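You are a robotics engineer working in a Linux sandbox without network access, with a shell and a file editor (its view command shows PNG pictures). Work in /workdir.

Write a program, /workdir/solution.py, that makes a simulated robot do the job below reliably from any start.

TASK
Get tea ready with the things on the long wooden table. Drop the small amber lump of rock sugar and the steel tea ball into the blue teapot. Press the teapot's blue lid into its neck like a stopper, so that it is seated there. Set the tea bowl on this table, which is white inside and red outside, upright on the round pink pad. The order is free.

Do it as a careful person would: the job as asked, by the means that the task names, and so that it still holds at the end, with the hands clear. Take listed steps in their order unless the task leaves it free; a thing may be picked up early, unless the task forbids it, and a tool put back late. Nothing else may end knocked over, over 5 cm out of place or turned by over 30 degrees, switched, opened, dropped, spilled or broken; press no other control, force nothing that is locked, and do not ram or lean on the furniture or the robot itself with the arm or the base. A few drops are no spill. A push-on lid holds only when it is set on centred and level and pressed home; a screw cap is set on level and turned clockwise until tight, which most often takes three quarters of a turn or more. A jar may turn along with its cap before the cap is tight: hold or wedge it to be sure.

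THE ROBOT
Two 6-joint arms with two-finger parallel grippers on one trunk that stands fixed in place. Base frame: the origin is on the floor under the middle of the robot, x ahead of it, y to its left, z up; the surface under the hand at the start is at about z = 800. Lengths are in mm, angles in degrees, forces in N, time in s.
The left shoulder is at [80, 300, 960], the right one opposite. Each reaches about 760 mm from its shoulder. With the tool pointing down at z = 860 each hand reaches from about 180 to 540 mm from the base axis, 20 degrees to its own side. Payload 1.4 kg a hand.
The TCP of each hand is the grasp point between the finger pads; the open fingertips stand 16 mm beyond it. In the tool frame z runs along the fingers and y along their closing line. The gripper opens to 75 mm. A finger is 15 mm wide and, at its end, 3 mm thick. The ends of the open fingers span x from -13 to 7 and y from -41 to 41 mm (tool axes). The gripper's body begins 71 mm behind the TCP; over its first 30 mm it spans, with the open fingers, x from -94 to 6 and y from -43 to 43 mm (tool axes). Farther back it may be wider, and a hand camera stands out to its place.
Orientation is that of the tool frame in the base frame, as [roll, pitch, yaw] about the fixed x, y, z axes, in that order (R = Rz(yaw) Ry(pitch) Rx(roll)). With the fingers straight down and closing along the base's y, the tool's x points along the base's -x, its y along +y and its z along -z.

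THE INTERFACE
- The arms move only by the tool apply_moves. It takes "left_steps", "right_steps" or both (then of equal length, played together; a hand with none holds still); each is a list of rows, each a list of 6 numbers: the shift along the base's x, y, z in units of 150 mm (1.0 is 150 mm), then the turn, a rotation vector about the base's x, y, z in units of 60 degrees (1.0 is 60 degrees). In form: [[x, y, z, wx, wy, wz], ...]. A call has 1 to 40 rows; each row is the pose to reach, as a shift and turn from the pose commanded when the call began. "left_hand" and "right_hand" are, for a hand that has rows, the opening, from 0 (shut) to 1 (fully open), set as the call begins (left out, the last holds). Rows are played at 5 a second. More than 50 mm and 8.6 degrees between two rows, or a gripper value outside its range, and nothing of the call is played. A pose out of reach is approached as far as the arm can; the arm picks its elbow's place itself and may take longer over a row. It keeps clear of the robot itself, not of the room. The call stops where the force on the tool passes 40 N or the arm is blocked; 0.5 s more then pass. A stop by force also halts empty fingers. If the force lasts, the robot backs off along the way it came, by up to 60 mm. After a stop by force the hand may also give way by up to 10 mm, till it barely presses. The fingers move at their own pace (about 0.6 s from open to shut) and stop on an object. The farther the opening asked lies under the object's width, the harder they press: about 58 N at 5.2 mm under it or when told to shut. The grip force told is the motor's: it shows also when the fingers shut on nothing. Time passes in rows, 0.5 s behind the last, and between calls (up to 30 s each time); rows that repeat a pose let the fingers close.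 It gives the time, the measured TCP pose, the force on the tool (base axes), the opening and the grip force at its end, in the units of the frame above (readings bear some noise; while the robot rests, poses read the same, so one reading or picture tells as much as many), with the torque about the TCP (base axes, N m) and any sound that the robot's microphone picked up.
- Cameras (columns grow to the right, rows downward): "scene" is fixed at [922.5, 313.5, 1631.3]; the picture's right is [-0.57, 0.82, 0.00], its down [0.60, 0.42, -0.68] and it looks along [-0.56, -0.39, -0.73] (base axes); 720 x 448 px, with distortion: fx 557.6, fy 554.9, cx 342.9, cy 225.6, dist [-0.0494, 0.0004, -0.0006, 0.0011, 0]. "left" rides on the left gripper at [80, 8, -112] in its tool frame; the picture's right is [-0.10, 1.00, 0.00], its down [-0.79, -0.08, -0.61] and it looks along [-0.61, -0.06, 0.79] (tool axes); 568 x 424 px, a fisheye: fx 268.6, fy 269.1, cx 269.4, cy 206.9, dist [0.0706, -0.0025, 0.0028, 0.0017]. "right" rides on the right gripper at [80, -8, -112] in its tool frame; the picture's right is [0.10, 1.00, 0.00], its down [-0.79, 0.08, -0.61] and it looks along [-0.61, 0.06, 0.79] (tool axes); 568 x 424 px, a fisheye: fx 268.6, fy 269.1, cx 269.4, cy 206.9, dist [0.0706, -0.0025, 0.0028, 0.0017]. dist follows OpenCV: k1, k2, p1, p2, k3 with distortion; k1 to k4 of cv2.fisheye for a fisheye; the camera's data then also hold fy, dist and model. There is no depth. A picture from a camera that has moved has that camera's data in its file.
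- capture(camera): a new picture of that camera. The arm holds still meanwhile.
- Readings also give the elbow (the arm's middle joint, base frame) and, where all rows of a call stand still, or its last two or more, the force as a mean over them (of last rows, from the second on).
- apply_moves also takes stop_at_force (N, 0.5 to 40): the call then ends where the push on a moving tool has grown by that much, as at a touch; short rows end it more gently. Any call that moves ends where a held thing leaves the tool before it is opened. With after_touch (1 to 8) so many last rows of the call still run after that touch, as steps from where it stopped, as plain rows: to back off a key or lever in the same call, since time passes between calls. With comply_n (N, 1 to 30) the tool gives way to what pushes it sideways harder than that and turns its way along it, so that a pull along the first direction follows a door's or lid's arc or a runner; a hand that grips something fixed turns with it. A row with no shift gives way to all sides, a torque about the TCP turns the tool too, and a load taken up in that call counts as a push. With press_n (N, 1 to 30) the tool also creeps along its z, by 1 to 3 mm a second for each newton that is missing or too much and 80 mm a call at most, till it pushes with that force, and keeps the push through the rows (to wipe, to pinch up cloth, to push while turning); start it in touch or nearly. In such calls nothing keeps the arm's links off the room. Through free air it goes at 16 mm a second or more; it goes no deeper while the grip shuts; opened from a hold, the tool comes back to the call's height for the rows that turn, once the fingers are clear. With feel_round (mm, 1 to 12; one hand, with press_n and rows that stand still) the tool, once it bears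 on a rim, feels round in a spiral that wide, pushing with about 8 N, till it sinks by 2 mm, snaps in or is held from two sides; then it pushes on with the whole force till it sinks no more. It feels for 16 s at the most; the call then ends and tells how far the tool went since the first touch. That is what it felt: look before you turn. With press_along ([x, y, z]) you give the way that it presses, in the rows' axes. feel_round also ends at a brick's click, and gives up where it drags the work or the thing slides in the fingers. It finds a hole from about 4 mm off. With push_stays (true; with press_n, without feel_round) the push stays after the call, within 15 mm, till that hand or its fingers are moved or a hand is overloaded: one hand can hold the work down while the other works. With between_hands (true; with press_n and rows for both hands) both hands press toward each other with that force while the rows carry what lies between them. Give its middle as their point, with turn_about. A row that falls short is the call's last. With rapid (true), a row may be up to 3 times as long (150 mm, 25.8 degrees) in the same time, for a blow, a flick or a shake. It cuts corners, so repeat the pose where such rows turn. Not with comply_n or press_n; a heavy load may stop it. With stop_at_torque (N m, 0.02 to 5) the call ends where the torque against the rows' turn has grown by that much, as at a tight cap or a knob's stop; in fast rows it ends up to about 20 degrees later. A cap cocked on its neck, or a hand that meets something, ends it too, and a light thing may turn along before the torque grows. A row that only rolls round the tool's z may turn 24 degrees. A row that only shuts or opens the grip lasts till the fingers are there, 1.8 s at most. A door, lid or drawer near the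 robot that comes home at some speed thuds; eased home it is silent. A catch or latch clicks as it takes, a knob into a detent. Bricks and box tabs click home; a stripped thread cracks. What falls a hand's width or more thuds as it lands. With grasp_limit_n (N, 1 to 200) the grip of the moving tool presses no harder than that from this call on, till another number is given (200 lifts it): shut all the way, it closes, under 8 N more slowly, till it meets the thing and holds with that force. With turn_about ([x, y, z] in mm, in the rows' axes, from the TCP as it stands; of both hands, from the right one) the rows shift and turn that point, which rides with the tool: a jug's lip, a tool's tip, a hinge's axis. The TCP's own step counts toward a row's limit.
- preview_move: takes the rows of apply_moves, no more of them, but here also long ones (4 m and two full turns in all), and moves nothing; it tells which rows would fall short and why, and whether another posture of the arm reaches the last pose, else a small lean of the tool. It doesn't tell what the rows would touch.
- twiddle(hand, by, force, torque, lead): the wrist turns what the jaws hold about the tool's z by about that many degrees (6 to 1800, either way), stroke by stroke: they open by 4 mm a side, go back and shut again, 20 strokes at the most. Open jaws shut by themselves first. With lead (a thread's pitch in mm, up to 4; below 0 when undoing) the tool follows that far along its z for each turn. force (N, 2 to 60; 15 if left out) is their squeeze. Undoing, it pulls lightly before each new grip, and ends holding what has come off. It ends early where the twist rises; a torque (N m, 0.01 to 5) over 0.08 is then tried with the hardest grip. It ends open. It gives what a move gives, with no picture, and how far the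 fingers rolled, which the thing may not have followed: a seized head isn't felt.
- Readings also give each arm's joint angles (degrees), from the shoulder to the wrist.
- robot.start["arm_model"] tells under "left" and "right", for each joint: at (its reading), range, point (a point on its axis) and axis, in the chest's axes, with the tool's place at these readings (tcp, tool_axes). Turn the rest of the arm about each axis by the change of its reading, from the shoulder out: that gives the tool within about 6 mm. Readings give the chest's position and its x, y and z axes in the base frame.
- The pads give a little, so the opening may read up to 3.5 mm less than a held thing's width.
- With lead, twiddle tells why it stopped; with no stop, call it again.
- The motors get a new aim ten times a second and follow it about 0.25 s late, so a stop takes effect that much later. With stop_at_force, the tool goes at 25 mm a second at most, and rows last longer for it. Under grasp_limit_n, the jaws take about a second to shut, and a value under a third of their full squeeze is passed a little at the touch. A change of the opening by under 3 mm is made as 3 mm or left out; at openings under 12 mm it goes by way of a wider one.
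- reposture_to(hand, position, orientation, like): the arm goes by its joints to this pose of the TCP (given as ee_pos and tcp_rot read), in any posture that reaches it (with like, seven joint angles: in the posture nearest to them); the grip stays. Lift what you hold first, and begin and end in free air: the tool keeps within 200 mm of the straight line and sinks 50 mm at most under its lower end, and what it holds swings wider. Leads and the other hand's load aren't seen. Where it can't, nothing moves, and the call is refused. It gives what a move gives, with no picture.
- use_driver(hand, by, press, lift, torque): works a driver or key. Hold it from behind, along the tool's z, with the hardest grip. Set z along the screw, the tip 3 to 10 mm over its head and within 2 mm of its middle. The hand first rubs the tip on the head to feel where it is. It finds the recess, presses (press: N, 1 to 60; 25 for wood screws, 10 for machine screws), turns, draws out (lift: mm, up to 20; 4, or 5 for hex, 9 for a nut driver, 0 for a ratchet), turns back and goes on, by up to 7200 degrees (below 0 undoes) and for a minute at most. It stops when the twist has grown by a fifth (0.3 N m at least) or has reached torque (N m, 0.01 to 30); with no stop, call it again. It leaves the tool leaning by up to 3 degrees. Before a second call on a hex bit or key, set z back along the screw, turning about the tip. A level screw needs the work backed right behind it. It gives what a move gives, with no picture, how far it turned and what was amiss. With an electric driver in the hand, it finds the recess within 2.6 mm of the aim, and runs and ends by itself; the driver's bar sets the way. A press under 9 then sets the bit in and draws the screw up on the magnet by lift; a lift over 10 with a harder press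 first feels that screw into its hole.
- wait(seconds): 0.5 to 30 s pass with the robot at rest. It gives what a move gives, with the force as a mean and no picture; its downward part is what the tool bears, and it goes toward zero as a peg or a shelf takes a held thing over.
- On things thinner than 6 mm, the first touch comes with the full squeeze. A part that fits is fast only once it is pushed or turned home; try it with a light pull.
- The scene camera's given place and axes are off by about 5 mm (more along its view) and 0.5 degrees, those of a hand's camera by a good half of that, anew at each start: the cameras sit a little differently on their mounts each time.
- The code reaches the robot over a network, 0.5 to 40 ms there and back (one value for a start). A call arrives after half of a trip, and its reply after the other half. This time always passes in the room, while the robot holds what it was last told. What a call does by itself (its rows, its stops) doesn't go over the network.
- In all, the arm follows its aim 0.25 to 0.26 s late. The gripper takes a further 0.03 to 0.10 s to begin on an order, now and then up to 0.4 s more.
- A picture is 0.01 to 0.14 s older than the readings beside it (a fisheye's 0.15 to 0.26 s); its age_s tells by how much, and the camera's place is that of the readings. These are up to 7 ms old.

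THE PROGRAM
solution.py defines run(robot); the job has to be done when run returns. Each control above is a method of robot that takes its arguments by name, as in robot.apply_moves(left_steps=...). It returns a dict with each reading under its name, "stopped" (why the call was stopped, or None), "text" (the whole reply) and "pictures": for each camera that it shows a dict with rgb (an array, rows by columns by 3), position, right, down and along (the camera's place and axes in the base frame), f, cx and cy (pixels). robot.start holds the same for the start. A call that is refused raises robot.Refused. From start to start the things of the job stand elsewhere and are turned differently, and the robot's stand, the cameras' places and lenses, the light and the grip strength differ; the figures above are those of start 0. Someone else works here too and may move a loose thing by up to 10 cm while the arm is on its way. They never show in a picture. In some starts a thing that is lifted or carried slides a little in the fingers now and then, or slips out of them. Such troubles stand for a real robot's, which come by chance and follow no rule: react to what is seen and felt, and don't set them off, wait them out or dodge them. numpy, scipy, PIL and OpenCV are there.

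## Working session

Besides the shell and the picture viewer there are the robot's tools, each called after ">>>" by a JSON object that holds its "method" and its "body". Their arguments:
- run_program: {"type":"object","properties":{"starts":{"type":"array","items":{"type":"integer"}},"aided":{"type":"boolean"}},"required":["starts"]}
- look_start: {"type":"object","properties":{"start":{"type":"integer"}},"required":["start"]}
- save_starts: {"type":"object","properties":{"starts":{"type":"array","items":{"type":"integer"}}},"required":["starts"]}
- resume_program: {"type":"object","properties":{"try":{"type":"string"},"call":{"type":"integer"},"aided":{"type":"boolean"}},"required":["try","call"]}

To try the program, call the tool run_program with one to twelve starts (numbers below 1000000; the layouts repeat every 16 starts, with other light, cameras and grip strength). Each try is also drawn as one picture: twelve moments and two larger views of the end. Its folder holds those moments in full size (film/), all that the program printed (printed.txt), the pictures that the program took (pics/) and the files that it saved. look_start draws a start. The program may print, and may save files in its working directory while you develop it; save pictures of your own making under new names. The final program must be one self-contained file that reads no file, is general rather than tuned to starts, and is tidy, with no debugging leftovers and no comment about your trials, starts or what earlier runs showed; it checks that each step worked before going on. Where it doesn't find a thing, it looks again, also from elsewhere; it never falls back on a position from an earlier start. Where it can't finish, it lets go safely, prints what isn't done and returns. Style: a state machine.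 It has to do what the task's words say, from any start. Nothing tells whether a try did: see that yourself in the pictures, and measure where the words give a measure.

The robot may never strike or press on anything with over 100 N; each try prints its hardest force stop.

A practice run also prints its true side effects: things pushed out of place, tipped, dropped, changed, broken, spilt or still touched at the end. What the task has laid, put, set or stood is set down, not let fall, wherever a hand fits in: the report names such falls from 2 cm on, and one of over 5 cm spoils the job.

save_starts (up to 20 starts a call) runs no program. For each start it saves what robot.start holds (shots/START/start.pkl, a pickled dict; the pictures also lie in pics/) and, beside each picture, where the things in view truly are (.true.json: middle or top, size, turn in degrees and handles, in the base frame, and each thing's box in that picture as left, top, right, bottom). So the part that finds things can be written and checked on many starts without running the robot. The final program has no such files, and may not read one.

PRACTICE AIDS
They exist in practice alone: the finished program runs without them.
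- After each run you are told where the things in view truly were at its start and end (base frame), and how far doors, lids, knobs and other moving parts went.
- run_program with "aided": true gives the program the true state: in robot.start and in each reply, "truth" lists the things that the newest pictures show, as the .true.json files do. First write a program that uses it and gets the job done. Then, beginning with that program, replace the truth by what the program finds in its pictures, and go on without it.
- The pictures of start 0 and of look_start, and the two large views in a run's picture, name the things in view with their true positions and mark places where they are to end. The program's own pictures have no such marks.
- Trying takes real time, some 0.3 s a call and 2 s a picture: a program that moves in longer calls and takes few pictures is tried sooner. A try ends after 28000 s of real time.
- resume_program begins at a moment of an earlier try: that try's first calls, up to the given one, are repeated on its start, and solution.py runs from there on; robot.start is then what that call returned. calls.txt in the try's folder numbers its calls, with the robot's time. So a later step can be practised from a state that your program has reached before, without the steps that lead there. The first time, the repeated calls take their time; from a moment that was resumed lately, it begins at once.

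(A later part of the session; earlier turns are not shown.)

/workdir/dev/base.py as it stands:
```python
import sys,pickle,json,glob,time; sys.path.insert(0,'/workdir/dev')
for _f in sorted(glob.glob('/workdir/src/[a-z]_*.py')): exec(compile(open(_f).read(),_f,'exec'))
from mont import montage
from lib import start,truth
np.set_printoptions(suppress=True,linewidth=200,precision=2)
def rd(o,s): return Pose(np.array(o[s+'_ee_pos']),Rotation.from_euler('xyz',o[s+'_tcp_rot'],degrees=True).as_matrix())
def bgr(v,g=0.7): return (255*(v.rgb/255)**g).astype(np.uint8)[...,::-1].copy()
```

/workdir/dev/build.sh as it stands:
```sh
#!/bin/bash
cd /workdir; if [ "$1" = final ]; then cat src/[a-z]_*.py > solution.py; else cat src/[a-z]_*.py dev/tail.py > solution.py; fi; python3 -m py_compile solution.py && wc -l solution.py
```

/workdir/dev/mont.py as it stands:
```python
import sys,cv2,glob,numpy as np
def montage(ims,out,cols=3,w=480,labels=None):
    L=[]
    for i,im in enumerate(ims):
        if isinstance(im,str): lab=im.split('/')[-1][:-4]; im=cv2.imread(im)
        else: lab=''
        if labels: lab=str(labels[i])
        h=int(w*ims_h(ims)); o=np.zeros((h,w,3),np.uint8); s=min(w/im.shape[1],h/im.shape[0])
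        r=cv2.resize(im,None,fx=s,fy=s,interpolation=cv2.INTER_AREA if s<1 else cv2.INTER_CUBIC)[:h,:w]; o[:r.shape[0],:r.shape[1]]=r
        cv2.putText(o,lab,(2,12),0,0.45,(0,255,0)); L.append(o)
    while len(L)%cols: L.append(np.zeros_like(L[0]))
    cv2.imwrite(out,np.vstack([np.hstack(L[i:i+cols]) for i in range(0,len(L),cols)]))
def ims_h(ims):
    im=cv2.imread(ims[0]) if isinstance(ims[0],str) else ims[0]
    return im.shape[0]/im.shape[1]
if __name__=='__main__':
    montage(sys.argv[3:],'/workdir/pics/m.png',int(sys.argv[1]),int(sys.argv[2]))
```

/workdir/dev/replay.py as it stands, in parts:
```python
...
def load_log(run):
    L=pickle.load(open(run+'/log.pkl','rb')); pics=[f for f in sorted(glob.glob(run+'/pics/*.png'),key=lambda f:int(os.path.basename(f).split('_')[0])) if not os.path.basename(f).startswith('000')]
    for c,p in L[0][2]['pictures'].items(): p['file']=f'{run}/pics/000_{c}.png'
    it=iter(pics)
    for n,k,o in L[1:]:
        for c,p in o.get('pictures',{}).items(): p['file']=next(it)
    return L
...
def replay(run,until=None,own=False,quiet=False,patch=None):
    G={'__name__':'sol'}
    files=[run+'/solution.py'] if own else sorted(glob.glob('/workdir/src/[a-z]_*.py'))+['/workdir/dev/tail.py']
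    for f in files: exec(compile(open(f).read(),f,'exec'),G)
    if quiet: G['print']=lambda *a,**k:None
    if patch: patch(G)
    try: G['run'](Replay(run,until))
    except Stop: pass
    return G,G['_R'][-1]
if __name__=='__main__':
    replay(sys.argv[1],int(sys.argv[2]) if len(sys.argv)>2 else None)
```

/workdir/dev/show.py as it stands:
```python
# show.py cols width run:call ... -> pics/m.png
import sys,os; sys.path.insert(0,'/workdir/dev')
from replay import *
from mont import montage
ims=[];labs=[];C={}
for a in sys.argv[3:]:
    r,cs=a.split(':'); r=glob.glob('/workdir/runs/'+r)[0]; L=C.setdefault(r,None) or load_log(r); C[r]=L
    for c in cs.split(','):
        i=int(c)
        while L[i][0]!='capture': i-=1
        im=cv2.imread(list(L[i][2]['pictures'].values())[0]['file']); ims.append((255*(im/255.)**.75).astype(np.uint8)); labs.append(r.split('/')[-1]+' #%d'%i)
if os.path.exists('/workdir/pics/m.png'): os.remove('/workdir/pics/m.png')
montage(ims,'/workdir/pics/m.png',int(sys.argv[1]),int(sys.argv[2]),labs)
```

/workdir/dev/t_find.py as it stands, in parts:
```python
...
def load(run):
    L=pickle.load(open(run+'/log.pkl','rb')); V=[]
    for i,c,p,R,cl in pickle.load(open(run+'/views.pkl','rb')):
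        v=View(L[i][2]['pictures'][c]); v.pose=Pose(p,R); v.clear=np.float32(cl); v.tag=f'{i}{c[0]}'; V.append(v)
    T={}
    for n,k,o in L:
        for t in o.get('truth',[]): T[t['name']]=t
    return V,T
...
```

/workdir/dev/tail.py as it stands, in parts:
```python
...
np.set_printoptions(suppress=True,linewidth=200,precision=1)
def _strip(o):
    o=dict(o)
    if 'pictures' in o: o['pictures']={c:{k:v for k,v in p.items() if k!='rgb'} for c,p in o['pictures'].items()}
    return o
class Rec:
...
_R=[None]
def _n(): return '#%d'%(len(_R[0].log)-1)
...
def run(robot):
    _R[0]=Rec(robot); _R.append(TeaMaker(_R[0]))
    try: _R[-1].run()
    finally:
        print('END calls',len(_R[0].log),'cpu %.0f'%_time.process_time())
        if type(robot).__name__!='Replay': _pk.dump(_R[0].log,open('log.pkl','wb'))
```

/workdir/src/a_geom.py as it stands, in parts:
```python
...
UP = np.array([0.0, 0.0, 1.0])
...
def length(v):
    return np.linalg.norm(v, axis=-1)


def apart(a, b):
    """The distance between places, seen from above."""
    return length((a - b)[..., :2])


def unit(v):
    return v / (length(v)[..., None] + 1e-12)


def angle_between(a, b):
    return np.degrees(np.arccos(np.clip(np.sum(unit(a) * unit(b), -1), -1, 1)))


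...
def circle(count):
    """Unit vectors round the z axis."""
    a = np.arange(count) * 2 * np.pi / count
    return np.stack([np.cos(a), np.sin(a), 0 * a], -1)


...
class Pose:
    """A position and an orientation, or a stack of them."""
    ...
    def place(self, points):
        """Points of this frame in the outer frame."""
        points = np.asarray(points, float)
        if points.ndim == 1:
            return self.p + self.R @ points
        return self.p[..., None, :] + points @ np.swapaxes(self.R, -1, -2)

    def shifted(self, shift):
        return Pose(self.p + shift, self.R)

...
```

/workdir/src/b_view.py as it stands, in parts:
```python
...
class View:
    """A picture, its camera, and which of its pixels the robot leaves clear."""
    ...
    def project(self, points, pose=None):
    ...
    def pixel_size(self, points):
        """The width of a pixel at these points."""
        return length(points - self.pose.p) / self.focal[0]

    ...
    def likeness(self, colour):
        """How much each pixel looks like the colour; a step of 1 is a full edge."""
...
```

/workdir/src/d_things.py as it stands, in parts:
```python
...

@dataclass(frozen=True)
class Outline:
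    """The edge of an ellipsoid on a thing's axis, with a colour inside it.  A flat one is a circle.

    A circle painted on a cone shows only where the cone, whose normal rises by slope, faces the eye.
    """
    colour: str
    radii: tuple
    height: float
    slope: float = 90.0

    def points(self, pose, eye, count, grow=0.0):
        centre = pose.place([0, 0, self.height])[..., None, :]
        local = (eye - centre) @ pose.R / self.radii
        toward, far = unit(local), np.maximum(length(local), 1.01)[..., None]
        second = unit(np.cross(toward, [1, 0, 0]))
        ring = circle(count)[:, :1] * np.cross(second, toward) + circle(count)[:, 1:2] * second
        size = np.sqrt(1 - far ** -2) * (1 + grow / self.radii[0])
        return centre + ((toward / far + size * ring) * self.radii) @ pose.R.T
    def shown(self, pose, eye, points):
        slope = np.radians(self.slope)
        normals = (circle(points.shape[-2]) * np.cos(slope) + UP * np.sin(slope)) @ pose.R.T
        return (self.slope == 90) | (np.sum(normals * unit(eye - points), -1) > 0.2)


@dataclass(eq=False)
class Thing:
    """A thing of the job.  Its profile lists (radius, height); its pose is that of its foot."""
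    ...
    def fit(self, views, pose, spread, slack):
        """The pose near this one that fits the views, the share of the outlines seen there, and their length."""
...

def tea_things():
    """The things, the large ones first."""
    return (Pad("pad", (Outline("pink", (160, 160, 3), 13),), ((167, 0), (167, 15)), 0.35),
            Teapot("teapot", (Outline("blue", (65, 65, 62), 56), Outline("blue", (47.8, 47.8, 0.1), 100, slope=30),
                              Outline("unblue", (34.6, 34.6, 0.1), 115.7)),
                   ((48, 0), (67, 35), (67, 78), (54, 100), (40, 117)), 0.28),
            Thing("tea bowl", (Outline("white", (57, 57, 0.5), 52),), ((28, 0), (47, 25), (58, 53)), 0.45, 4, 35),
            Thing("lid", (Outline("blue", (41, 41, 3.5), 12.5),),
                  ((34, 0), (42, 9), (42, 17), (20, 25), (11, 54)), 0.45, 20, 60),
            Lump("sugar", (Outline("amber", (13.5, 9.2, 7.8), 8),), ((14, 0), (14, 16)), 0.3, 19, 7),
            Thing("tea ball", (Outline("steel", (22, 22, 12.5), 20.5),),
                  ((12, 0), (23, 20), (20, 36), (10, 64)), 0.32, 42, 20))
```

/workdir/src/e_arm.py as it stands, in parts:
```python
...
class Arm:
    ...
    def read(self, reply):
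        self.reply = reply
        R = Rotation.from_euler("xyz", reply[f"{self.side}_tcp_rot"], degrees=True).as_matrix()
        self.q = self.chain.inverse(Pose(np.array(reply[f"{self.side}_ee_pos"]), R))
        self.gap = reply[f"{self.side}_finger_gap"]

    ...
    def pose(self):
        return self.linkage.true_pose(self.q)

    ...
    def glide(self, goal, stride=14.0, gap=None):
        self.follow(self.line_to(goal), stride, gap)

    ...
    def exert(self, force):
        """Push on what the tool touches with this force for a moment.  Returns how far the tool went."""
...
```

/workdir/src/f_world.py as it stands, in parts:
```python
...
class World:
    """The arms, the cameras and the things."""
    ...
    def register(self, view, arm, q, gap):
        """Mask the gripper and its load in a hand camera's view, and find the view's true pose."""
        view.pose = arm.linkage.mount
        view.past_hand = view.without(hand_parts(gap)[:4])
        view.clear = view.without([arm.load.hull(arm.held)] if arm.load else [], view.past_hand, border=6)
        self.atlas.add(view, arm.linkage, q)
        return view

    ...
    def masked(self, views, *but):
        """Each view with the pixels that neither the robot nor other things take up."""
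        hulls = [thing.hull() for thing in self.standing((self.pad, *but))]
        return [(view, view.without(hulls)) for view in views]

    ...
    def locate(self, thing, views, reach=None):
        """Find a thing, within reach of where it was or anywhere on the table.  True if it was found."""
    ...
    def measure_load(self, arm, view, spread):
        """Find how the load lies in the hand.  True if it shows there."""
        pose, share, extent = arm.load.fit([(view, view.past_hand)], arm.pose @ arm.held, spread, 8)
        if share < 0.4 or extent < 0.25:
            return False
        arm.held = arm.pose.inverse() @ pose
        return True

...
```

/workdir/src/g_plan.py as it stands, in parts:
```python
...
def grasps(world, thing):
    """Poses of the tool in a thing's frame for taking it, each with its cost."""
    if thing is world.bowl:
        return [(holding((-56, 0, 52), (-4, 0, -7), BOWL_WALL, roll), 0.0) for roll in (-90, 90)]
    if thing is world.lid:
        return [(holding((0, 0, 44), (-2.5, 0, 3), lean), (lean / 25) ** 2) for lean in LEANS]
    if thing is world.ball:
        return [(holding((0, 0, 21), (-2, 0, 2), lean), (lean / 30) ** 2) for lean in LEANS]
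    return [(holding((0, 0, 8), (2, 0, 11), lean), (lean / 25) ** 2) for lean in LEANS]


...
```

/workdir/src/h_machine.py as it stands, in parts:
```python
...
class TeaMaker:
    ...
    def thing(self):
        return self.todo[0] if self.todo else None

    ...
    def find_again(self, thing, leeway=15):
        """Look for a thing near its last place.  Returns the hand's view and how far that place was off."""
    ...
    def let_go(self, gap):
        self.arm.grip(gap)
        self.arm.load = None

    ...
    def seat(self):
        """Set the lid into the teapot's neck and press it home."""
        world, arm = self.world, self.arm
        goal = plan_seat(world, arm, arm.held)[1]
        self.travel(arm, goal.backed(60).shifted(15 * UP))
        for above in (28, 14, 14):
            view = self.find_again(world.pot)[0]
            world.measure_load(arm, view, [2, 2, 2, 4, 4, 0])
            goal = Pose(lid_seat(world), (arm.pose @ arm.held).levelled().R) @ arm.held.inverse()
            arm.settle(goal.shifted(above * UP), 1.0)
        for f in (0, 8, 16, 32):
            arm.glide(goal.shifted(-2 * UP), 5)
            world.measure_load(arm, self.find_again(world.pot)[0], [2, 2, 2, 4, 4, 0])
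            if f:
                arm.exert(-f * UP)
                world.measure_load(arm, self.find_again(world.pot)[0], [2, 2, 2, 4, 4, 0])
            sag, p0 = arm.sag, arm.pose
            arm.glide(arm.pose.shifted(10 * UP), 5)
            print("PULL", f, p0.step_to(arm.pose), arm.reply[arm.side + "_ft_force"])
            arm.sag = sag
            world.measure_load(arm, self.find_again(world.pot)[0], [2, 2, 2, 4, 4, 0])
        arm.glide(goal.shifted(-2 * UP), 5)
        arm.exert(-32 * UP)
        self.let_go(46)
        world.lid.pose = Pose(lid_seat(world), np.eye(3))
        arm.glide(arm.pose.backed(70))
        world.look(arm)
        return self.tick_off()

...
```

View /workdir/pics/m.png

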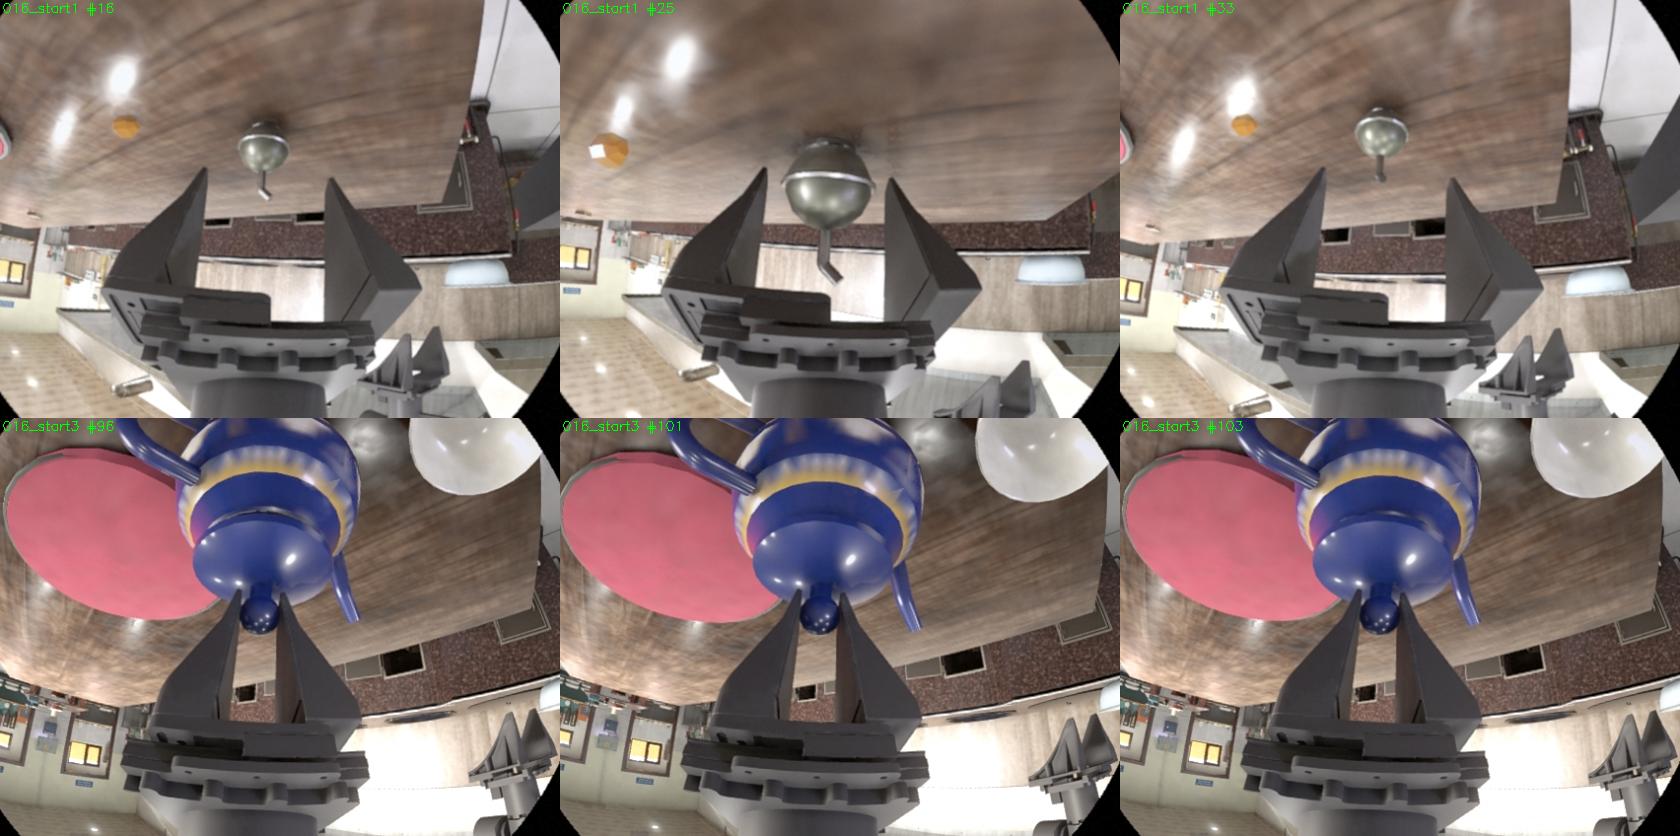

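```bash
cd /workdir && cat > dev/cache.py <<'EOF'
# replays runs with their own code and caches every view (pose, masks, state) in views.pkl
import sys,os; sys.path.insert(0,'/workdir/dev')
from replay import *
def build(run):
    V=[]
    def patch(G):
        W=G['World']
        def rec(self,v,arm):
            R=G['_R'][0]; M=G['_R'][-1]
            V.append(dict(v=v,call=len(R.log)-1,side=arm.side if arm else 'scene',things={t.name:(t.pose.p,t.pose.R) for t in self.things if t.pose is not None},
                 tool=(arm.pose.p,arm.pose.R) if arm else None,load=arm.load.name if arm and arm.load else None,held=(arm.held.p,arm.held.R) if arm and arm.load else None,
                 todo=M.todo[0].name if M.todo else None,pose=(v.pose.p,v.pose.R),gap=arm.gap if arm else 0))
        f0=G['View'].__init__
        def init(self,pic): f0(self,pic); self.pic={k:x for k,x in pic.items() if k!='rgb'}
        G['View'].__init__=init
        f=W.register
        def g(self,v,arm,*a): r=f(self,v,arm,*a); rec(self,v,arm); return r
        W.register=g
        f2=W.overview
        def h(self): r=f2(self); rec(self,r,None); return r
        W.overview=h
    G,M=replay(run,own=True,quiet=True,patch=patch)
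    for i,d in enumerate(V):
        v=d.pop('v'); d['pic']=v.pic; d['clear']=np.packbits(v.clear>0); d['past']=np.packbits(getattr(v,'past_hand',v.clear)>0)
        if i<7: d['pose']=(v.pose.p,v.pose.R)
    pickle.dump(V,open(run+'/views.pkl','wb')); print(run,len(V),flush=True)
if __name__=='__main__':
    for run in sys.argv[1:]:
        if not os.path.exists(run+'/views.pkl'): build(os.path.abspath(run))
EOF
cat >> dev/base.py <<'EOF'

from replay import load_log
NAMES={'pad':'quilted pot pad','teapot':'teapot','tea bowl':'tea bowl','lid':'teapot lid','sugar':'rock sugar lump','tea ball':'filled tea ball'}
def cached(run):
    V=pickle.load(open(run+'/views.pkl','rb')); L=load_log(run); T={}
    for i,(n,k,o) in enumerate(L):
        for c,p in o.get('pictures',{}).items(): T[p['file'].split('/')[-1]]={t['name']:t for t in o.get('truth',[])}
    for d in V: d['truth']=T[d['pic']['file'].split('/')[-1]]; d['run']=run.split('/')[-1]
    return V
def view_of(d):
    v=View(dict(d['pic'],rgb=cv2.imread(d['pic']['file'])[...,::-1])); v.pose=Pose(*d['pose']); sh=v.clear.shape
    v.clear=np.float32(np.unpackbits(d['clear'])[:sh[0]*sh[1]].reshape(sh)); v.past_hand=np.float32(np.unpackbits(d['past'])[:sh[0]*sh[1]].reshape(sh)); return v
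def world_of(d):
    w=World.__new__(World); w.things=tea_things(); w.pad,w.pot,w.bowl,w.lid,w.sugar,w.ball=w.things
    for t in w.things: t.pose=Pose(*d['things'][t.name]) if t.name in d['things'] else None
    w.by={t.name:t for t in w.things}; return w
def draw(v,thing,pose,im=None,col=(0,255,0),Z=1):
    im=cv2.resize(bgr(v),None,fx=Z,fy=Z,interpolation=cv2.INTER_CUBIC) if im is None else im
    for o in thing.outlines:
        P=o.points(pose,v.pose.p,60)
        for u,s in zip(v.project(P),np.broadcast_to(o.shown(pose,v.pose.p,P),60)):
            if s: cv2.circle(im,tuple(np.round((u+.5)*Z-.5).astype(int)),1 if Z>1 else 0,col,-1)
    return im
def crop(im,v,p,half,Z=1):
    u=(v.project(p)*Z).astype(int); h=int(half/v.pixel_size(p)*Z); return cv2.getRectSubPix(im,(2*h,2*h),tuple(map(float,u)))
EOF
(python3 dev/cache.py runs/015_start3 runs/016_start3 & python3 dev/cache.py runs/016_start1; wait) 2>&1 | tail; cat > dev/t_ball.py <<'EOF'
exec(open('/workdir/dev/base.py').read())
ims=[];lab=[]
for run in sys.argv[1:]:
    V=cached('/workdir/runs/'+run); w0=world_of(V[7]); ref=w0.ball.pose.p; t0=None
    for d in V:
        t=d['truth'].get('filled tea ball')
        if t is None or d['load'] or d['todo']!='tea ball': continue
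        c=np.array(t['centre']); t0=c if t0 is None else t0
        p=ref+(c-t0)*[1,1,0]; v=view_of(d)
        if v.pixel_size(p)>1.3 or c[2]>834 or apart(c,w0.pot.pose.p)<70: continue
        a=crop(draw(v,w0.ball,Pose(p,np.eye(3)),Z=4),v,p+25*UP,45,4)
        l=cv2.cvtColor(np.uint8(255*v.likeness('steel')),8); b=crop(l,v,p+25*UP,45)
        ims.append(np.vstack([cv2.resize(x,(200,200)) for x in (a,b)])); lab.append('%s #%d el%d'%(run[2]+run[-2:],d['call'],angle_between(v.pose.p-p,UP)))
montage(ims[:24],'/workdir/pics/m.png',8,200,lab)
EOF
rm -f pics/m.png; python3 dev/t_ball.py 016_start1 016_start3
```

```text
/workdir/runs/015_start3 45
/workdir/runs/016_start1 61
/workdir/runs/016_start3 50
```

View /workdir/pics/m.png

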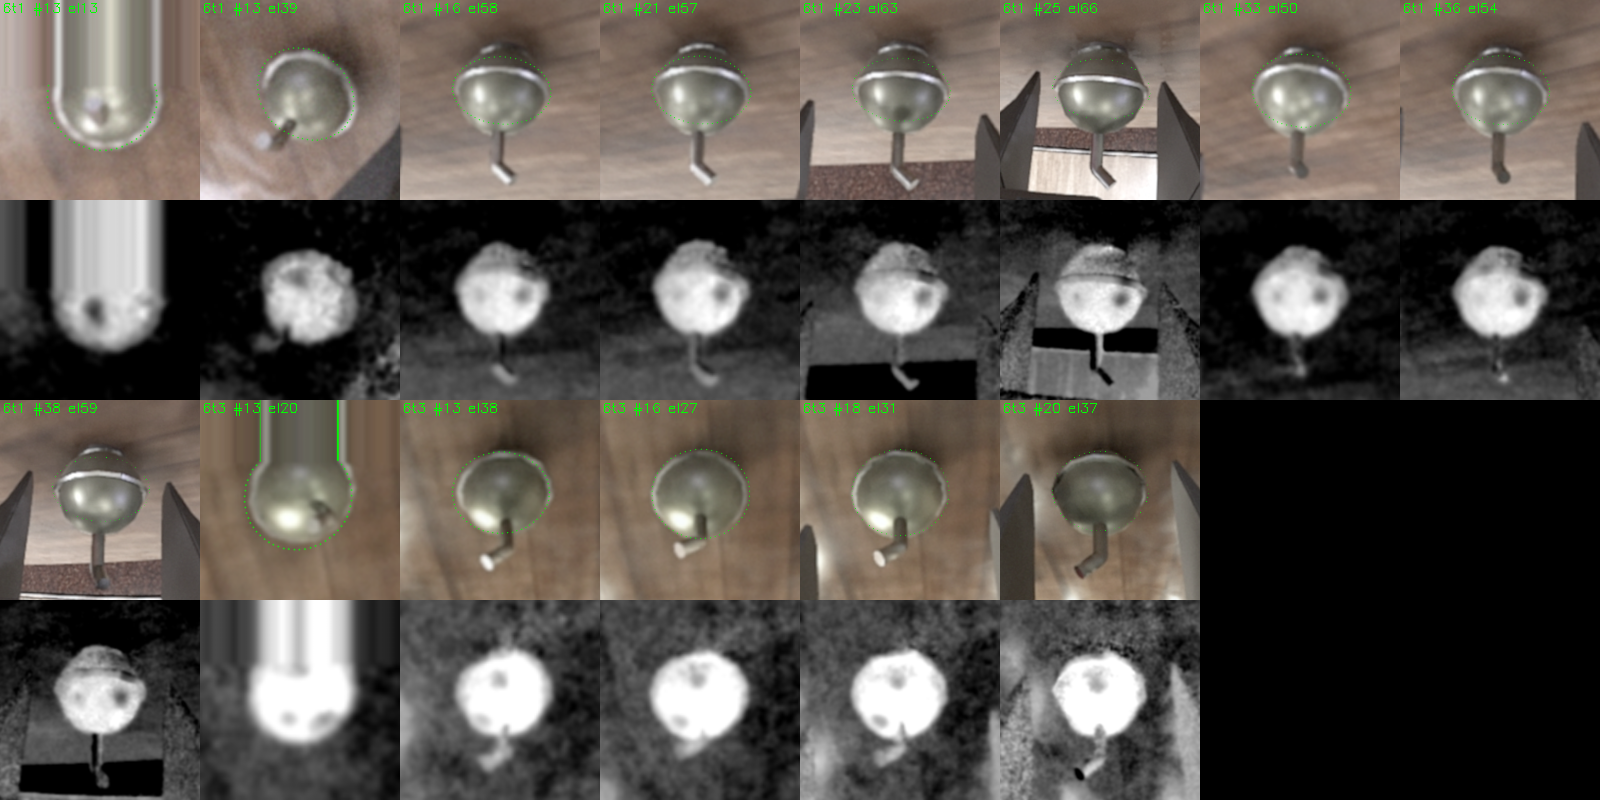

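```bash
cd /workdir && python3 - <<'EOF'
p='/workdir/src/d_things.py'; s=open(p).read()
s=s.replace('''@dataclass(eq=False)
class Thing:''','''@dataclass(frozen=True)
class Silhouette(Outline):
    """The edge of a convex, turned body whose rings are given as (radius, height)."""
    rings: tuple = ()

    def points(self, pose, eye, count, grow=0.0):
        centre = pose.place([0, 0, self.height])[..., None, :]
        local = (eye - centre) @ pose.R
        toward, second = unit(local), unit(np.cross(local, [1, 0, 0]))
        ways = circle(count)[:, :1] * np.cross(second, toward) + circle(count)[:, 1:2] * second
        extremes = np.array([unit(ways * [1, 1, 0]) * r + UP * (z - self.height) for r, z in self.rings])
        extent = np.max(np.sum(extremes * ways, -1) / (1 - np.sum(extremes * toward, -1) / length(local)), 0)
        radii = np.min(extent[..., None, :] / np.maximum(circle(count) @ circle(count).T, 0.01), -1)
        return centre + (ways * (radii[..., None] + grow)) @ pose.R.T


@dataclass(eq=False)
class Thing:''')
s=s.replace('''(Outline("steel", (22, 22, 12.5), 20.5),),''','''(Silhouette("steel", (21, 21, 19), 20, rings=BALL),),''')
s=s.replace('''def tea_things():''','''BALL = ((9, 1), (17, 13), (21.5, 20.5), (17.5, 29), (12, 34), (5, 37))


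def tea_things():''')
open(p,'w').write(s)
p='/workdir/src/g_plan.py'; s=open(p).read()
s=s.replace("(-2, 0, 2), lean), (lean / 30) ** 2)","(-2, 0, 2), lean), (lean / 22) ** 2)")
open(p,'w').write(s)
p='/workdir/src/h_machine.py'; s=open(p).read()
old=s[s.index("        for f in (0, 8, 16, 32):"):s.index("        self.let_go(46)")]
new='''        arm.glide(goal.shifted(-2 * UP), 5)
        world.measure_load(arm, self.find_again(world.pot)[0], [2, 2, 2, 4, 4, 0])
        arm.exert(-32 * UP)
        world.measure_load(arm, self.find_again(world.pot)[0], [2, 2, 2, 4, 4, 0])
'''
s=s.replace(old,new)
open(p,'w').write(s)
EOF
cat > dev/t_ball2.py <<'EOF'
exec(open('/workdir/dev/base.py').read())
ims=[];lab=[]
for run in sys.argv[1:]:
    V=cached(glob.glob('/workdir/runs/'+run)[0]); w0=world_of(V[7]); ref=w0.ball.pose.p; t0=None
    for d in V[:6]+V[7:]:
        t=d['truth'].get('filled tea ball')
        if t is None or d['load'] or d['todo']!='tea ball' or d['call']<14: continue
        c=np.array(t['centre']); t0=c if t0 is None else t0
        p=ref+(c-t0)*[1,1,0]; v=view_of(d)
        if c[2]>834 or apart(c,w0.pot.pose.p)<70: continue
        w=world_of(d); w.ball.pose=Pose(p,np.eye(3)); ok=w.locate(w.ball,[v],130); f=w.ball.fit(w.masked([v],w.ball),w.ball.pose,[1,1,1,0,0,0],2)
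        print(run,d['call'],d['side'],ok,w.ball.pose.p-p,'%.2f'%f[1])
        a=crop(draw(v,w0.ball,w.ball.pose,Z=4),v,p+25*UP,45,4)
        ims.append(cv2.resize(a,(260,260))); lab.append('%s #%d el%d'%(run[2]+run[-2:],d['call'],angle_between(v.pose.p-p,UP)))
montage(ims[:24],'/workdir/pics/m.png',6,260,lab)
EOF
rm -f pics/m.png; python3 dev/t_ball2.py 016_start1 016_start3; dev/build.sh
```

```text
016_start1 14 scene True [ 1.04  0.01 -0.  ] 0.80
016_start1 16 right True [ 0.15 -1.48  0.8 ] 0.55
016_start1 19 scene True [0.26 0.44 0.1 ] 0.87
016_start1 21 right True [-0.4  -0.99 -0.09] 0.53
016_start1 23 right True [-1.18 -3.63  1.75] 0.48
016_start1 25 right True [-0.61 -3.32  2.15] 0.52
016_start1 31 scene True [ 2.88  1.31 -0.04] 0.78
016_start1 33 right True [ 0.25 -0.41  0.84] 0.55
016_start1 36 right True [ 0.34 -0.68  1.2 ] 0.45
016_start1 38 right True [-0.29 -2.44  2.33] 0.55
016_start3 14 scene True [ 0.43 -0.33  0.75] 0.80
016_start3 16 left True [-0.8  -0.66  1.45] 0.68
016_start3 18 left True [-0.16 -0.85  1.37] 0.57
016_start3 20 left True [ 0.7  -0.17  1.11] 0.48
1395 solution.py
```

View /workdir/pics/m.png

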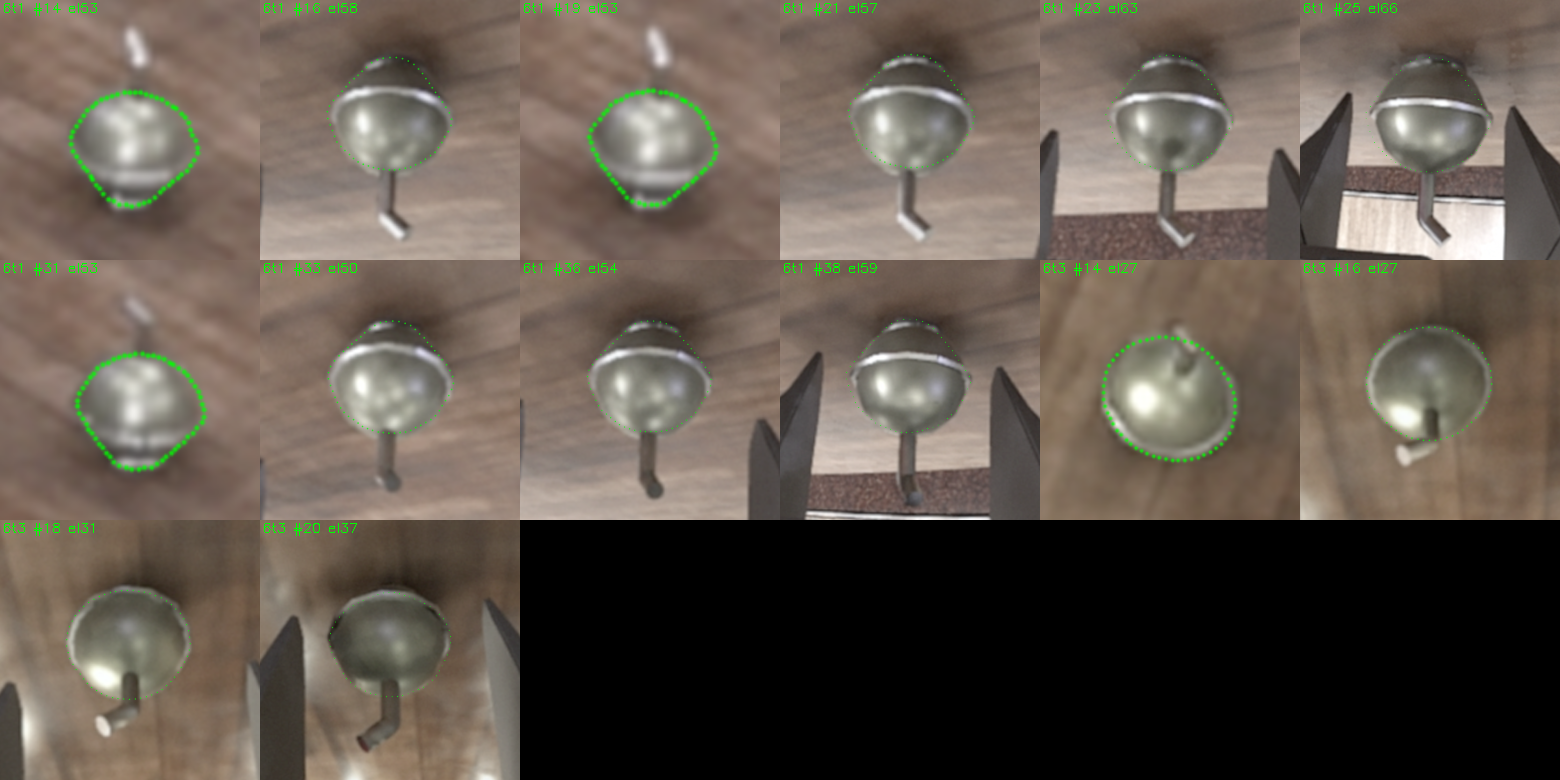

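```bash
cd /workdir && sed -i 's/^BALL = .*/BALL = ((10.5, 0.5), (17.5, 13), (21.5, 20.5), (17.5, 29.5), (12, 35), (5, 38))/' src/d_things.py && python3 - <<'EOF'
p='/workdir/dev/tail.py'; s=open(p).read()
s=s.replace("def _strip(o):",'''import builtins as _b
_T=[]
def print(*a):
    l=' '.join(str(x) for x in a); _T.append(l)
    if _LIVE[0]: _b.print(l)
    elif not l.startswith((' ','#')): _b.print(_n(),l.replace('; the commanded pose is now the measured one','')[:150])
_LIVE=[False]
def _strip(o):''')
s=s.replace("    _R[0]=Rec(robot);","    _LIVE[0]=type(robot).__name__=='Replay'; _R[0]=Rec(robot);")
s=s.replace("_pk.dump(_R[0].log,open('log.pkl','wb'))","_pk.dump(_R[0].log,open('log.pkl','wb')); open('trace.txt','w').write('\\n'.join(_T)+'\\n')")
open(p,'w').write(s)
EOF
dev/build.sh
```

```text
1402 solution.py
```

>>> {"method": "run_program", "body": {"starts": [0,2,4,5,6,7], "aided": true}}

```text
start 0: the program ran to its end; ended at 274 s after 163 calls; force stops 0; side effects: none; picture: runs/017_start0/film.png
truly, at the start (base frame, mm): rock sugar lump middle [497.0, 245.0, 808.0], turned -77.0 degrees; teapot middle [492.0, 55.0, 858.0], turned -89.0 degrees; filled tea ball middle [381.0, 189.0, 832.0], turned 103.0 degrees; teapot lid middle [406.0, -188.0, 827.0], turned 71.0 degrees; tea bowl middle [327.0, 73.0, 827.0], turned 141.0 degrees; quilted pot pad middle [740.0, -115.0, 807.0]
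truly, at the end (base frame, mm): teapot middle [492.0, 55.0, 858.0], turned -89.0 degrees; teapot lid middle [493.0, 58.0, 931.0], turned 100.0 degrees; tea bowl middle [697.0, -121.0, 842.0], turned 61.0 degrees; quilted pot pad middle [740.0, -115.0, 807.0]
#77 Setback: the teapot has moved
#81 Setback: the teapot is not where it was
#85 Setback: the teapot has moved
#94 Setback: the teapot has moved
#98 Setback: the teapot is not where it was
#101 Setback: the teapot has moved
#104 Setback: the teapot has moved
#108 Setback: the teapot has moved
#111 Setback: the teapot has moved
#115 Setback: the teapot has moved
#118 Setback: the teapot has moved
#122 Setback: the teapot has moved
#163 END calls 164 cpu 59

start 2: the program ran to its end; ended at 161 s after 98 calls; force stops 0; side effects: brew pot lid is still touched; picture: runs/017_start2/film.png
truly, at the start (base frame, mm): rock sugar lump middle [438.0, 73.0, 808.0], turned 68.0 degrees; teapot middle [466.0, -118.0, 858.0], turned -96.0 degrees; filled tea ball middle [292.0, 78.0, 832.0], turned 172.0 degrees; teapot lid middle [571.0, -446.0, 827.0], turned -96.0 degrees; tea bowl middle [318.0, -95.0, 827.0], turned 86.0 degrees; quilted pot pad middle [740.0, -215.0, 807.0]
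truly, at the end (base frame, mm): rock sugar lump middle [439.0, -172.0, 814.0], turned 139.0 degrees; teapot middle [466.0, -172.0, 858.0], turned -96.0 degrees; filled tea ball middle [506.0, -168.0, 834.0], turned 132.0 degrees; teapot lid middle [486.0, -155.0, 997.0], turned -61.0 degrees; tea bowl middle [318.0, -95.0, 827.0], turned 86.0 degrees; quilted pot pad middle [740.0, -215.0, 807.0]
#81 Setback: the teapot has moved
#84 Setback: the teapot has moved
#85 Setback: the right arm has stopped: out of reach
#86 Setback: the right arm has stopped: out of reach
#87 Setback: the right arm has stopped: out of reach
#88 Setback: the right arm has stopped: out of reach
#89 Setback: the right arm has stopped: out of reach
#90 Setback: the right arm has stopped: out of reach
#91 Setback: the right arm has stopped: out of reach
#92 Setback: the right arm has stopped: out of reach
#93 Setback: the right arm has stopped: out of reach
#94 Setback: the right arm has stopped: out of reach
#95 Setback: the right arm has stopped: out of reach
#96 Setback: the right arm has stopped: out of reach
#97 Setback: the right arm has stopped: out of reach
#98 Setback: the right arm has stopped: out of reach
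#98 Not done: the lid is not in its place.
#98 Not done: the tea bowl is not in its place.
#98 END calls 99 cpu 34

start 4: the program ran to its end; ended at 220 s after 129 calls; force stops 0; side effects: none; picture: runs/017_start4/film.png
truly, at the start (base frame, mm): rock sugar lump middle [656.0, 36.0, 808.0], turned 118.0 degrees; teapot middle [520.0, -254.0, 858.0], turned 90.0 degrees; filled tea ball middle [424.0, -67.0, 832.0], turned 21.0 degrees; teapot lid middle [416.0, -463.0, 827.0], turned -119.0 degrees; tea bowl middle [390.0, -258.0, 827.0], turned 90.0 degrees; quilted pot pad middle [790.0, -265.0, 807.0]
truly, at the end (base frame, mm): teapot middle [520.0, -254.0, 858.0], turned 90.0 degrees; teapot lid middle [521.0, -258.0, 931.0], turned -89.0 degrees; tea bowl middle [698.0, -269.0, 841.0], turned 39.0 degrees; quilted pot pad middle [790.0, -265.0, 807.0]
#53 Setback: the teapot is not where it was
#61 Setback: the teapot is not where it was
#109 Setback: the tea bowl has moved
#129 END calls 130 cpu 41

start 5: the program ran to its end; ended at 201 s after 111 calls; force stops 0; side effects: none; picture: runs/017_start5/film.png
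truly, at the start (base frame, mm): rock sugar lump middle [477.0, 270.0, 808.0], turned -93.0 degrees; teapot middle [420.0, 29.0, 858.0], turned 90.0 degrees; filled tea ball middle [399.0, 262.0, 832.0], turned 36.0 degrees; teapot lid middle [445.0, -259.0, 827.0], turned 44.0 degrees; tea bowl middle [269.0, -73.0, 827.0], turned 171.0 degrees; quilted pot pad middle [690.0, -65.0, 807.0]
truly, at the end (base frame, mm): teapot middle [420.0, 29.0, 858.0], turned 90.0 degrees; filled tea ball middle [439.0, -4.0, 835.0], turned 22.0 degrees; teapot lid middle [420.0, 26.0, 931.0], turned 79.0 degrees; tea bowl middle [659.0, -70.0, 842.0], turned 83.0 degrees; quilted pot pad middle [690.0, -65.0, 807.0]
#111 END calls 112 cpu 37

start 6: the program ran to its end; ended at 252 s after 175 calls; force stops 0; side effects: none; picture: runs/017_start6/film.png
truly, at the start (base frame, mm): rock sugar lump middle [595.0, 346.0, 808.0], turned -85.0 degrees; teapot middle [435.0, 153.0, 858.0], turned 96.0 degrees; filled tea ball middle [478.0, 320.0, 832.0], turned -176.0 degrees; teapot lid middle [400.0, -214.0, 827.0], turned 36.0 degrees; tea bowl middle [290.0, 125.0, 827.0], turned 90.0 degrees; quilted pot pad middle [690.0, 35.0, 807.0]
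truly, at the end (base frame, mm): teapot middle [421.0, 153.0, 858.0], turned 89.0 degrees; teapot lid middle [421.0, 149.0, 931.0], turned 60.0 degrees; tea bowl middle [647.0, 45.0, 842.0], turned 155.0 degrees; quilted pot pad middle [690.0, 35.0, 807.0]
#87 Setback: the left arm has stopped: stopped in row 15 (left hand): the arm was blocked
#136 Setback: the left arm has stopped: out of reach
#140 Setback: row 1 steps farther than a row can; nothing moved
#144 Setback: row 1 steps farther than a row can; nothing moved
#148 Setback: row 1 steps farther than a row can; nothing moved
#158 Setback: the tea bowl has moved
#159 Setback: row 6 steps farther than a row can; nothing moved
#160 Setback: row 6 steps farther than a row can; nothing moved
#161 Setback: row 7 steps farther than a row can; nothing moved
#161 Setback: row 1 steps farther than a row can; nothing moved
#161 Setback: row 1 steps farther than a row can; nothing moved
#161 Setback: row 1 steps farther than a row can; nothing moved
#161 Setback: row 1 steps farther than a row can; nothing moved
#161 Setback: row 1 steps farther than a row can; nothing moved
#161 Setback: row 1 steps farther than a row can; nothing moved
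#161 Setback: row 1 steps farther than a row can; nothing moved
#161 Setback: row 1 steps farther than a row can; nothing moved
#161 Not done: the tea bowl is not in its place.
#161 END calls 162 cpu 50

start 7: the program ran to its end; ended at 220 s after 120 calls; force stops 0; side effects: none; picture: runs/017_start7/film.png
truly, at the start (base frame, mm): rock sugar lump middle [382.0, 350.0, 808.0], turned 149.0 degrees; teapot middle [420.0, 193.0, 858.0], turned 90.0 degrees; filled tea ball middle [367.0, 425.0, 832.0], turned -147.0 degrees; teapot lid middle [437.0, -163.0, 827.0], turned 58.0 degrees; tea bowl middle [276.0, 150.0, 827.0], turned 2.0 degrees; quilted pot pad middle [690.0, 35.0, 807.0]
truly, at the end (base frame, mm): teapot middle [420.0, 192.0, 858.0], turned 90.0 degrees; teapot lid middle [422.0, 188.0, 931.0], turned 93.0 degrees; tea bowl middle [643.0, 56.0, 842.0], turned 74.0 degrees; quilted pot pad middle [690.0, 35.0, 807.0]
#16 Setback: the tea ball has moved
#22 Setback: the tea ball has moved
#120 END calls 121 cpu 45
```

```bash
cd /workdir && (python3 dev/cache.py runs/017_start0 runs/017_start2 runs/017_start4 & python3 dev/cache.py runs/017_start5 runs/017_start6 runs/017_start7; wait) >/dev/null 2>&1; sed -n '/STATE seat/,/#108/p' runs/017_start0/trace.txt | grep -v STATE | cut -c1-170 | head -32; echo; sed -n '/#7[0-9] STATE seat/,/#86/p' runs/017_start2/trace.txt | grep -v STATE| cut -c1-170; echo;  sed -n '/#[45][0-9] STATE drop/,/#64/p' runs/017_start4/trace.txt | grep -v STATE| cut -c1-170; python3 dev/show.py 4 420 017_start0:77,80,85,97 017_start2:81,84 017_start4:52,60
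```

```text
   #71 locate teapot 1 True [489.2  57.1 800.2] [ 0.4  0.4 -0.4] (0.57 0.57 1.3) (0.61 0.59 0.5 @538,26)
   #71 load True [-0.2 -0.1 -1.2  0.6 -2.5 -0.4] at [459.7  70.6 969.2] tilt 2.0 fit 0.75 0.87
   #76 settled [ 1.3  0.   2.6 -0.2 -0.3  0. ]
   #77 locate teapot 1 True [533.4  30.1 800.3] [ 44.2 -26.9   0. ] (0.63 0.48 0.5)
Setback: the teapot has moved
   #80 locate teapot 1 False   (0.45 0.05 0.7 @420,43) (0.38 0.16 1.2 @558,-72) (0.35 0.16 1.3 @533,-26)
   #81 locate teapot 2 False   (0.44 0.15 2.4 @482,42) (0.40 0.17 1.6 @440,28) (0.40 0.09 3.2 @434,-21)
Setback: the teapot is not where it was
   #82 push [-0.6 -0.4 24.2 -0.   0.1  0. ] lag [-0.3  1.8 -3.6  1.8 -0.3 -0.4] F [-1.3, 2.3, -0.8] [-0.03, -0.02, -0.04]
   #83 push [ -0.   -1.8 -27.3   0.6   0.7   0.2] lag [-0.2 -2.   1.8 -1.4 -0.2 -0.3] F [8.3, -3.2, 4.1] [0.02, 0.06, -0.03]
   #84 locate teapot 1 False   (0.45 0.14 0.7 @419,43) (0.41 0.12 1.2 @555,-70) (0.38 0.15 1.2 @532,-34)
   #85 locate teapot 2 True [489.4  54.7 799.8] [-44.   24.6  -0.5] (0.46 0.39 2.5)
Setback: the teapot has moved
   #86 push [-6.   3.2 27.5  0.1  0.2 -0.1] lag [-0.1  2.5 -5.9  3.  -0.2 -0.3] F [1.4, -0.2, -0.6] [0.03, -0.04, -0.02]
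   #87 push [-38.8  22.9 -27.2   0.2   0.3   0. ] lag [ 0.  -1.4  0.9 -1.1 -0.  -0.2] F [5.1, -2.8, 1.8] [0.03, 0.07, -0.05]
   #88 locate teapot 1 True [489.3  57.  800.4] [-0.2  2.2  0.6] (0.39 0.52 1.2) (0.62 0.57 0.5 @533,29)
   #88 load True [ 0.   1.  -0.8 -1.2  0.1  0.7] at [461.4  70.  969.1] tilt 2.3 fit 0.65 0.90
   #93 settled [-0.5  0.1 -3.1  0.3  0.4  0. ]
   #94 locate teapot 1 True [531.8  31.3 800.1] [ 42.6 -25.7  -0.3] (0.52 0.39 0.6)
Setback: the teapot has moved
   #97 locate teapot 1 False   (0.45 0.12 0.7 @419,42) (0.34 0.22 1.4 @484,58) (0.32 0.09 1.3 @430,3)
   #98 locate teapot 2 False   (0.45 0.18 2.4 @480,42) (0.39 0.08 3.3 @434,-23) (0.30 0.09 2.1 @439,131)
Setback: the teapot is not where it was
   #100 push [ -1.4   0.  -32.    0.7   1.3  -0.1] lag [-0.1 -1.4  0.1 -0.6 -0.4 -0.3] F [8.1, -4.3, 2.0] [0.01, 0.08, -0.01]
   #101 locate teapot 1 True [489.   57.  800.9] [-42.8  25.7   0.8] (0.42 0.62 1.3)
Setback: the teapot has moved
   #104 locate teapot 1 True [538.3  32.1 799.8] [ 49.3 -24.9  -1.1] (0.61 0.57 0.5)
Setback: the teapot has moved
   #107 locate teapot 1 False   (0.49 0.10 1.4 @506,39) (0.31 0.12 1.3 @549,-65)
   #108 locate teapot 2 True [489.4  56.5 800.2] [-48.9  24.5   0.4] (0.39 0.53 3.9)
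   #110 push [-44.5  22.9 -29.9  -0.1   0.6   4.9] lag [-0.1 -1.1  0.3 -0.7 -0.2 -0.4] F [9.1, -3.4, 3.9] [0.04, 0.1, -0.08]
   #111 locate teapot 1 True [535.9  30.9 800. ] [ 46.5 -25.6  -0.3] (0.59 0.63 0.5) (0.56 0.27 0.4 @547,-23)

   #78 locate teapot 1 True [ 469.1 -166.3  800.3] [ 0.4  0.5 -0.5] (0.45 0.53 1.6) (0.54 0.67 0.5 @510,-147) (0.54 0.41 0.4 @536,-84)
   #78 load True [-0.7  0.5  0.3 -0.2 -3.   0.1] at [ 446.3 -172.8  978.7] tilt 3.0 fit 0.75 0.85
   #81 locate teapot 1 True [ 505.8 -147.   799.9] [36.7 19.3 -0.4] (0.60 0.52 0.5)
Setback: the teapot has moved
   #84 locate teapot 1 True [ 469.4 -166.   800.4] [-36.4 -19.    0.5] (0.39 0.59 1.6)
Setback: the teapot has moved
  #85 !! None ['right hand out of reach, approached as far as the arm can: row 2 (row 2: joint 4 at its end (1 is at the shoulder); short by 6.0 mm and 0.0 degrees)']
Setback: the right arm has stopped: out of reach
  #86 !! None ['right hand out of reach, approached as far as the arm can: row 2 (row 2: joint 4 at its end (1 is at the shoulder); short by 12.0 mm and 0.0 degrees)']

   #49 look 20 [-1.5  1.3 -1.8  0.6  0.3 -0.3]
   #49 locate teapot 1 True [ 518.1 -256.5  802. ] [-1.9  3.6  1.6] (0.48 0.43 2.0) (0.77 0.41 2.0)
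   #52 look 0 [ 0.3 -0.1  0.5 -0.2 -0.1  0.1]
   #52 locate teapot 1 False   (0.46 0.10 1.6 @521,-256) (0.55 0.08 0.8 @554,-115) (0.54 0.12 2.1 @535,-314) (0.50 0.21 2.4 @602,-324)
   #53 locate teapot 2 False   (0.49 0.16 2.3 @520,-257) (0.42 0.19 2.4 @512,-218) (0.36 0.16 2.5 @540,-330)
Setback: the teapot is not where it was
   #56 look 26 [-2.  -0.3 -1.   0.2  0.3 -0.5]
   #56 locate teapot 1 True [ 519.4 -256.4  801.8] [ 1.3  0.  -0.2] (0.48 0.47 2.0) (0.76 0.42 2.0) (0.48 0.26 2.1 @540,-306)
   #60 look 0 [ 0.5  0.1  0.3 -0.1 -0.1  0.2]
   #60 locate teapot 1 False   (0.49 0.13 1.6 @519,-252) (0.59 0.08 1.5 @640,-142) (0.54 0.23 2.4 @596,-325) (0.49 0.24 2.0 @527,-297)
   #61 locate teapot 2 False   (0.47 0.14 2.2 @518,-252) (0.48 0.22 2.4 @534,-326) (0.46 0.08 2.4 @515,-234) (0.31 0.08 1.0 @422,-206)
Setback: the teapot is not where it was
   #64 look 25 [-1.2  0.3 -0.5  0.2  0.2 -0.3]
```

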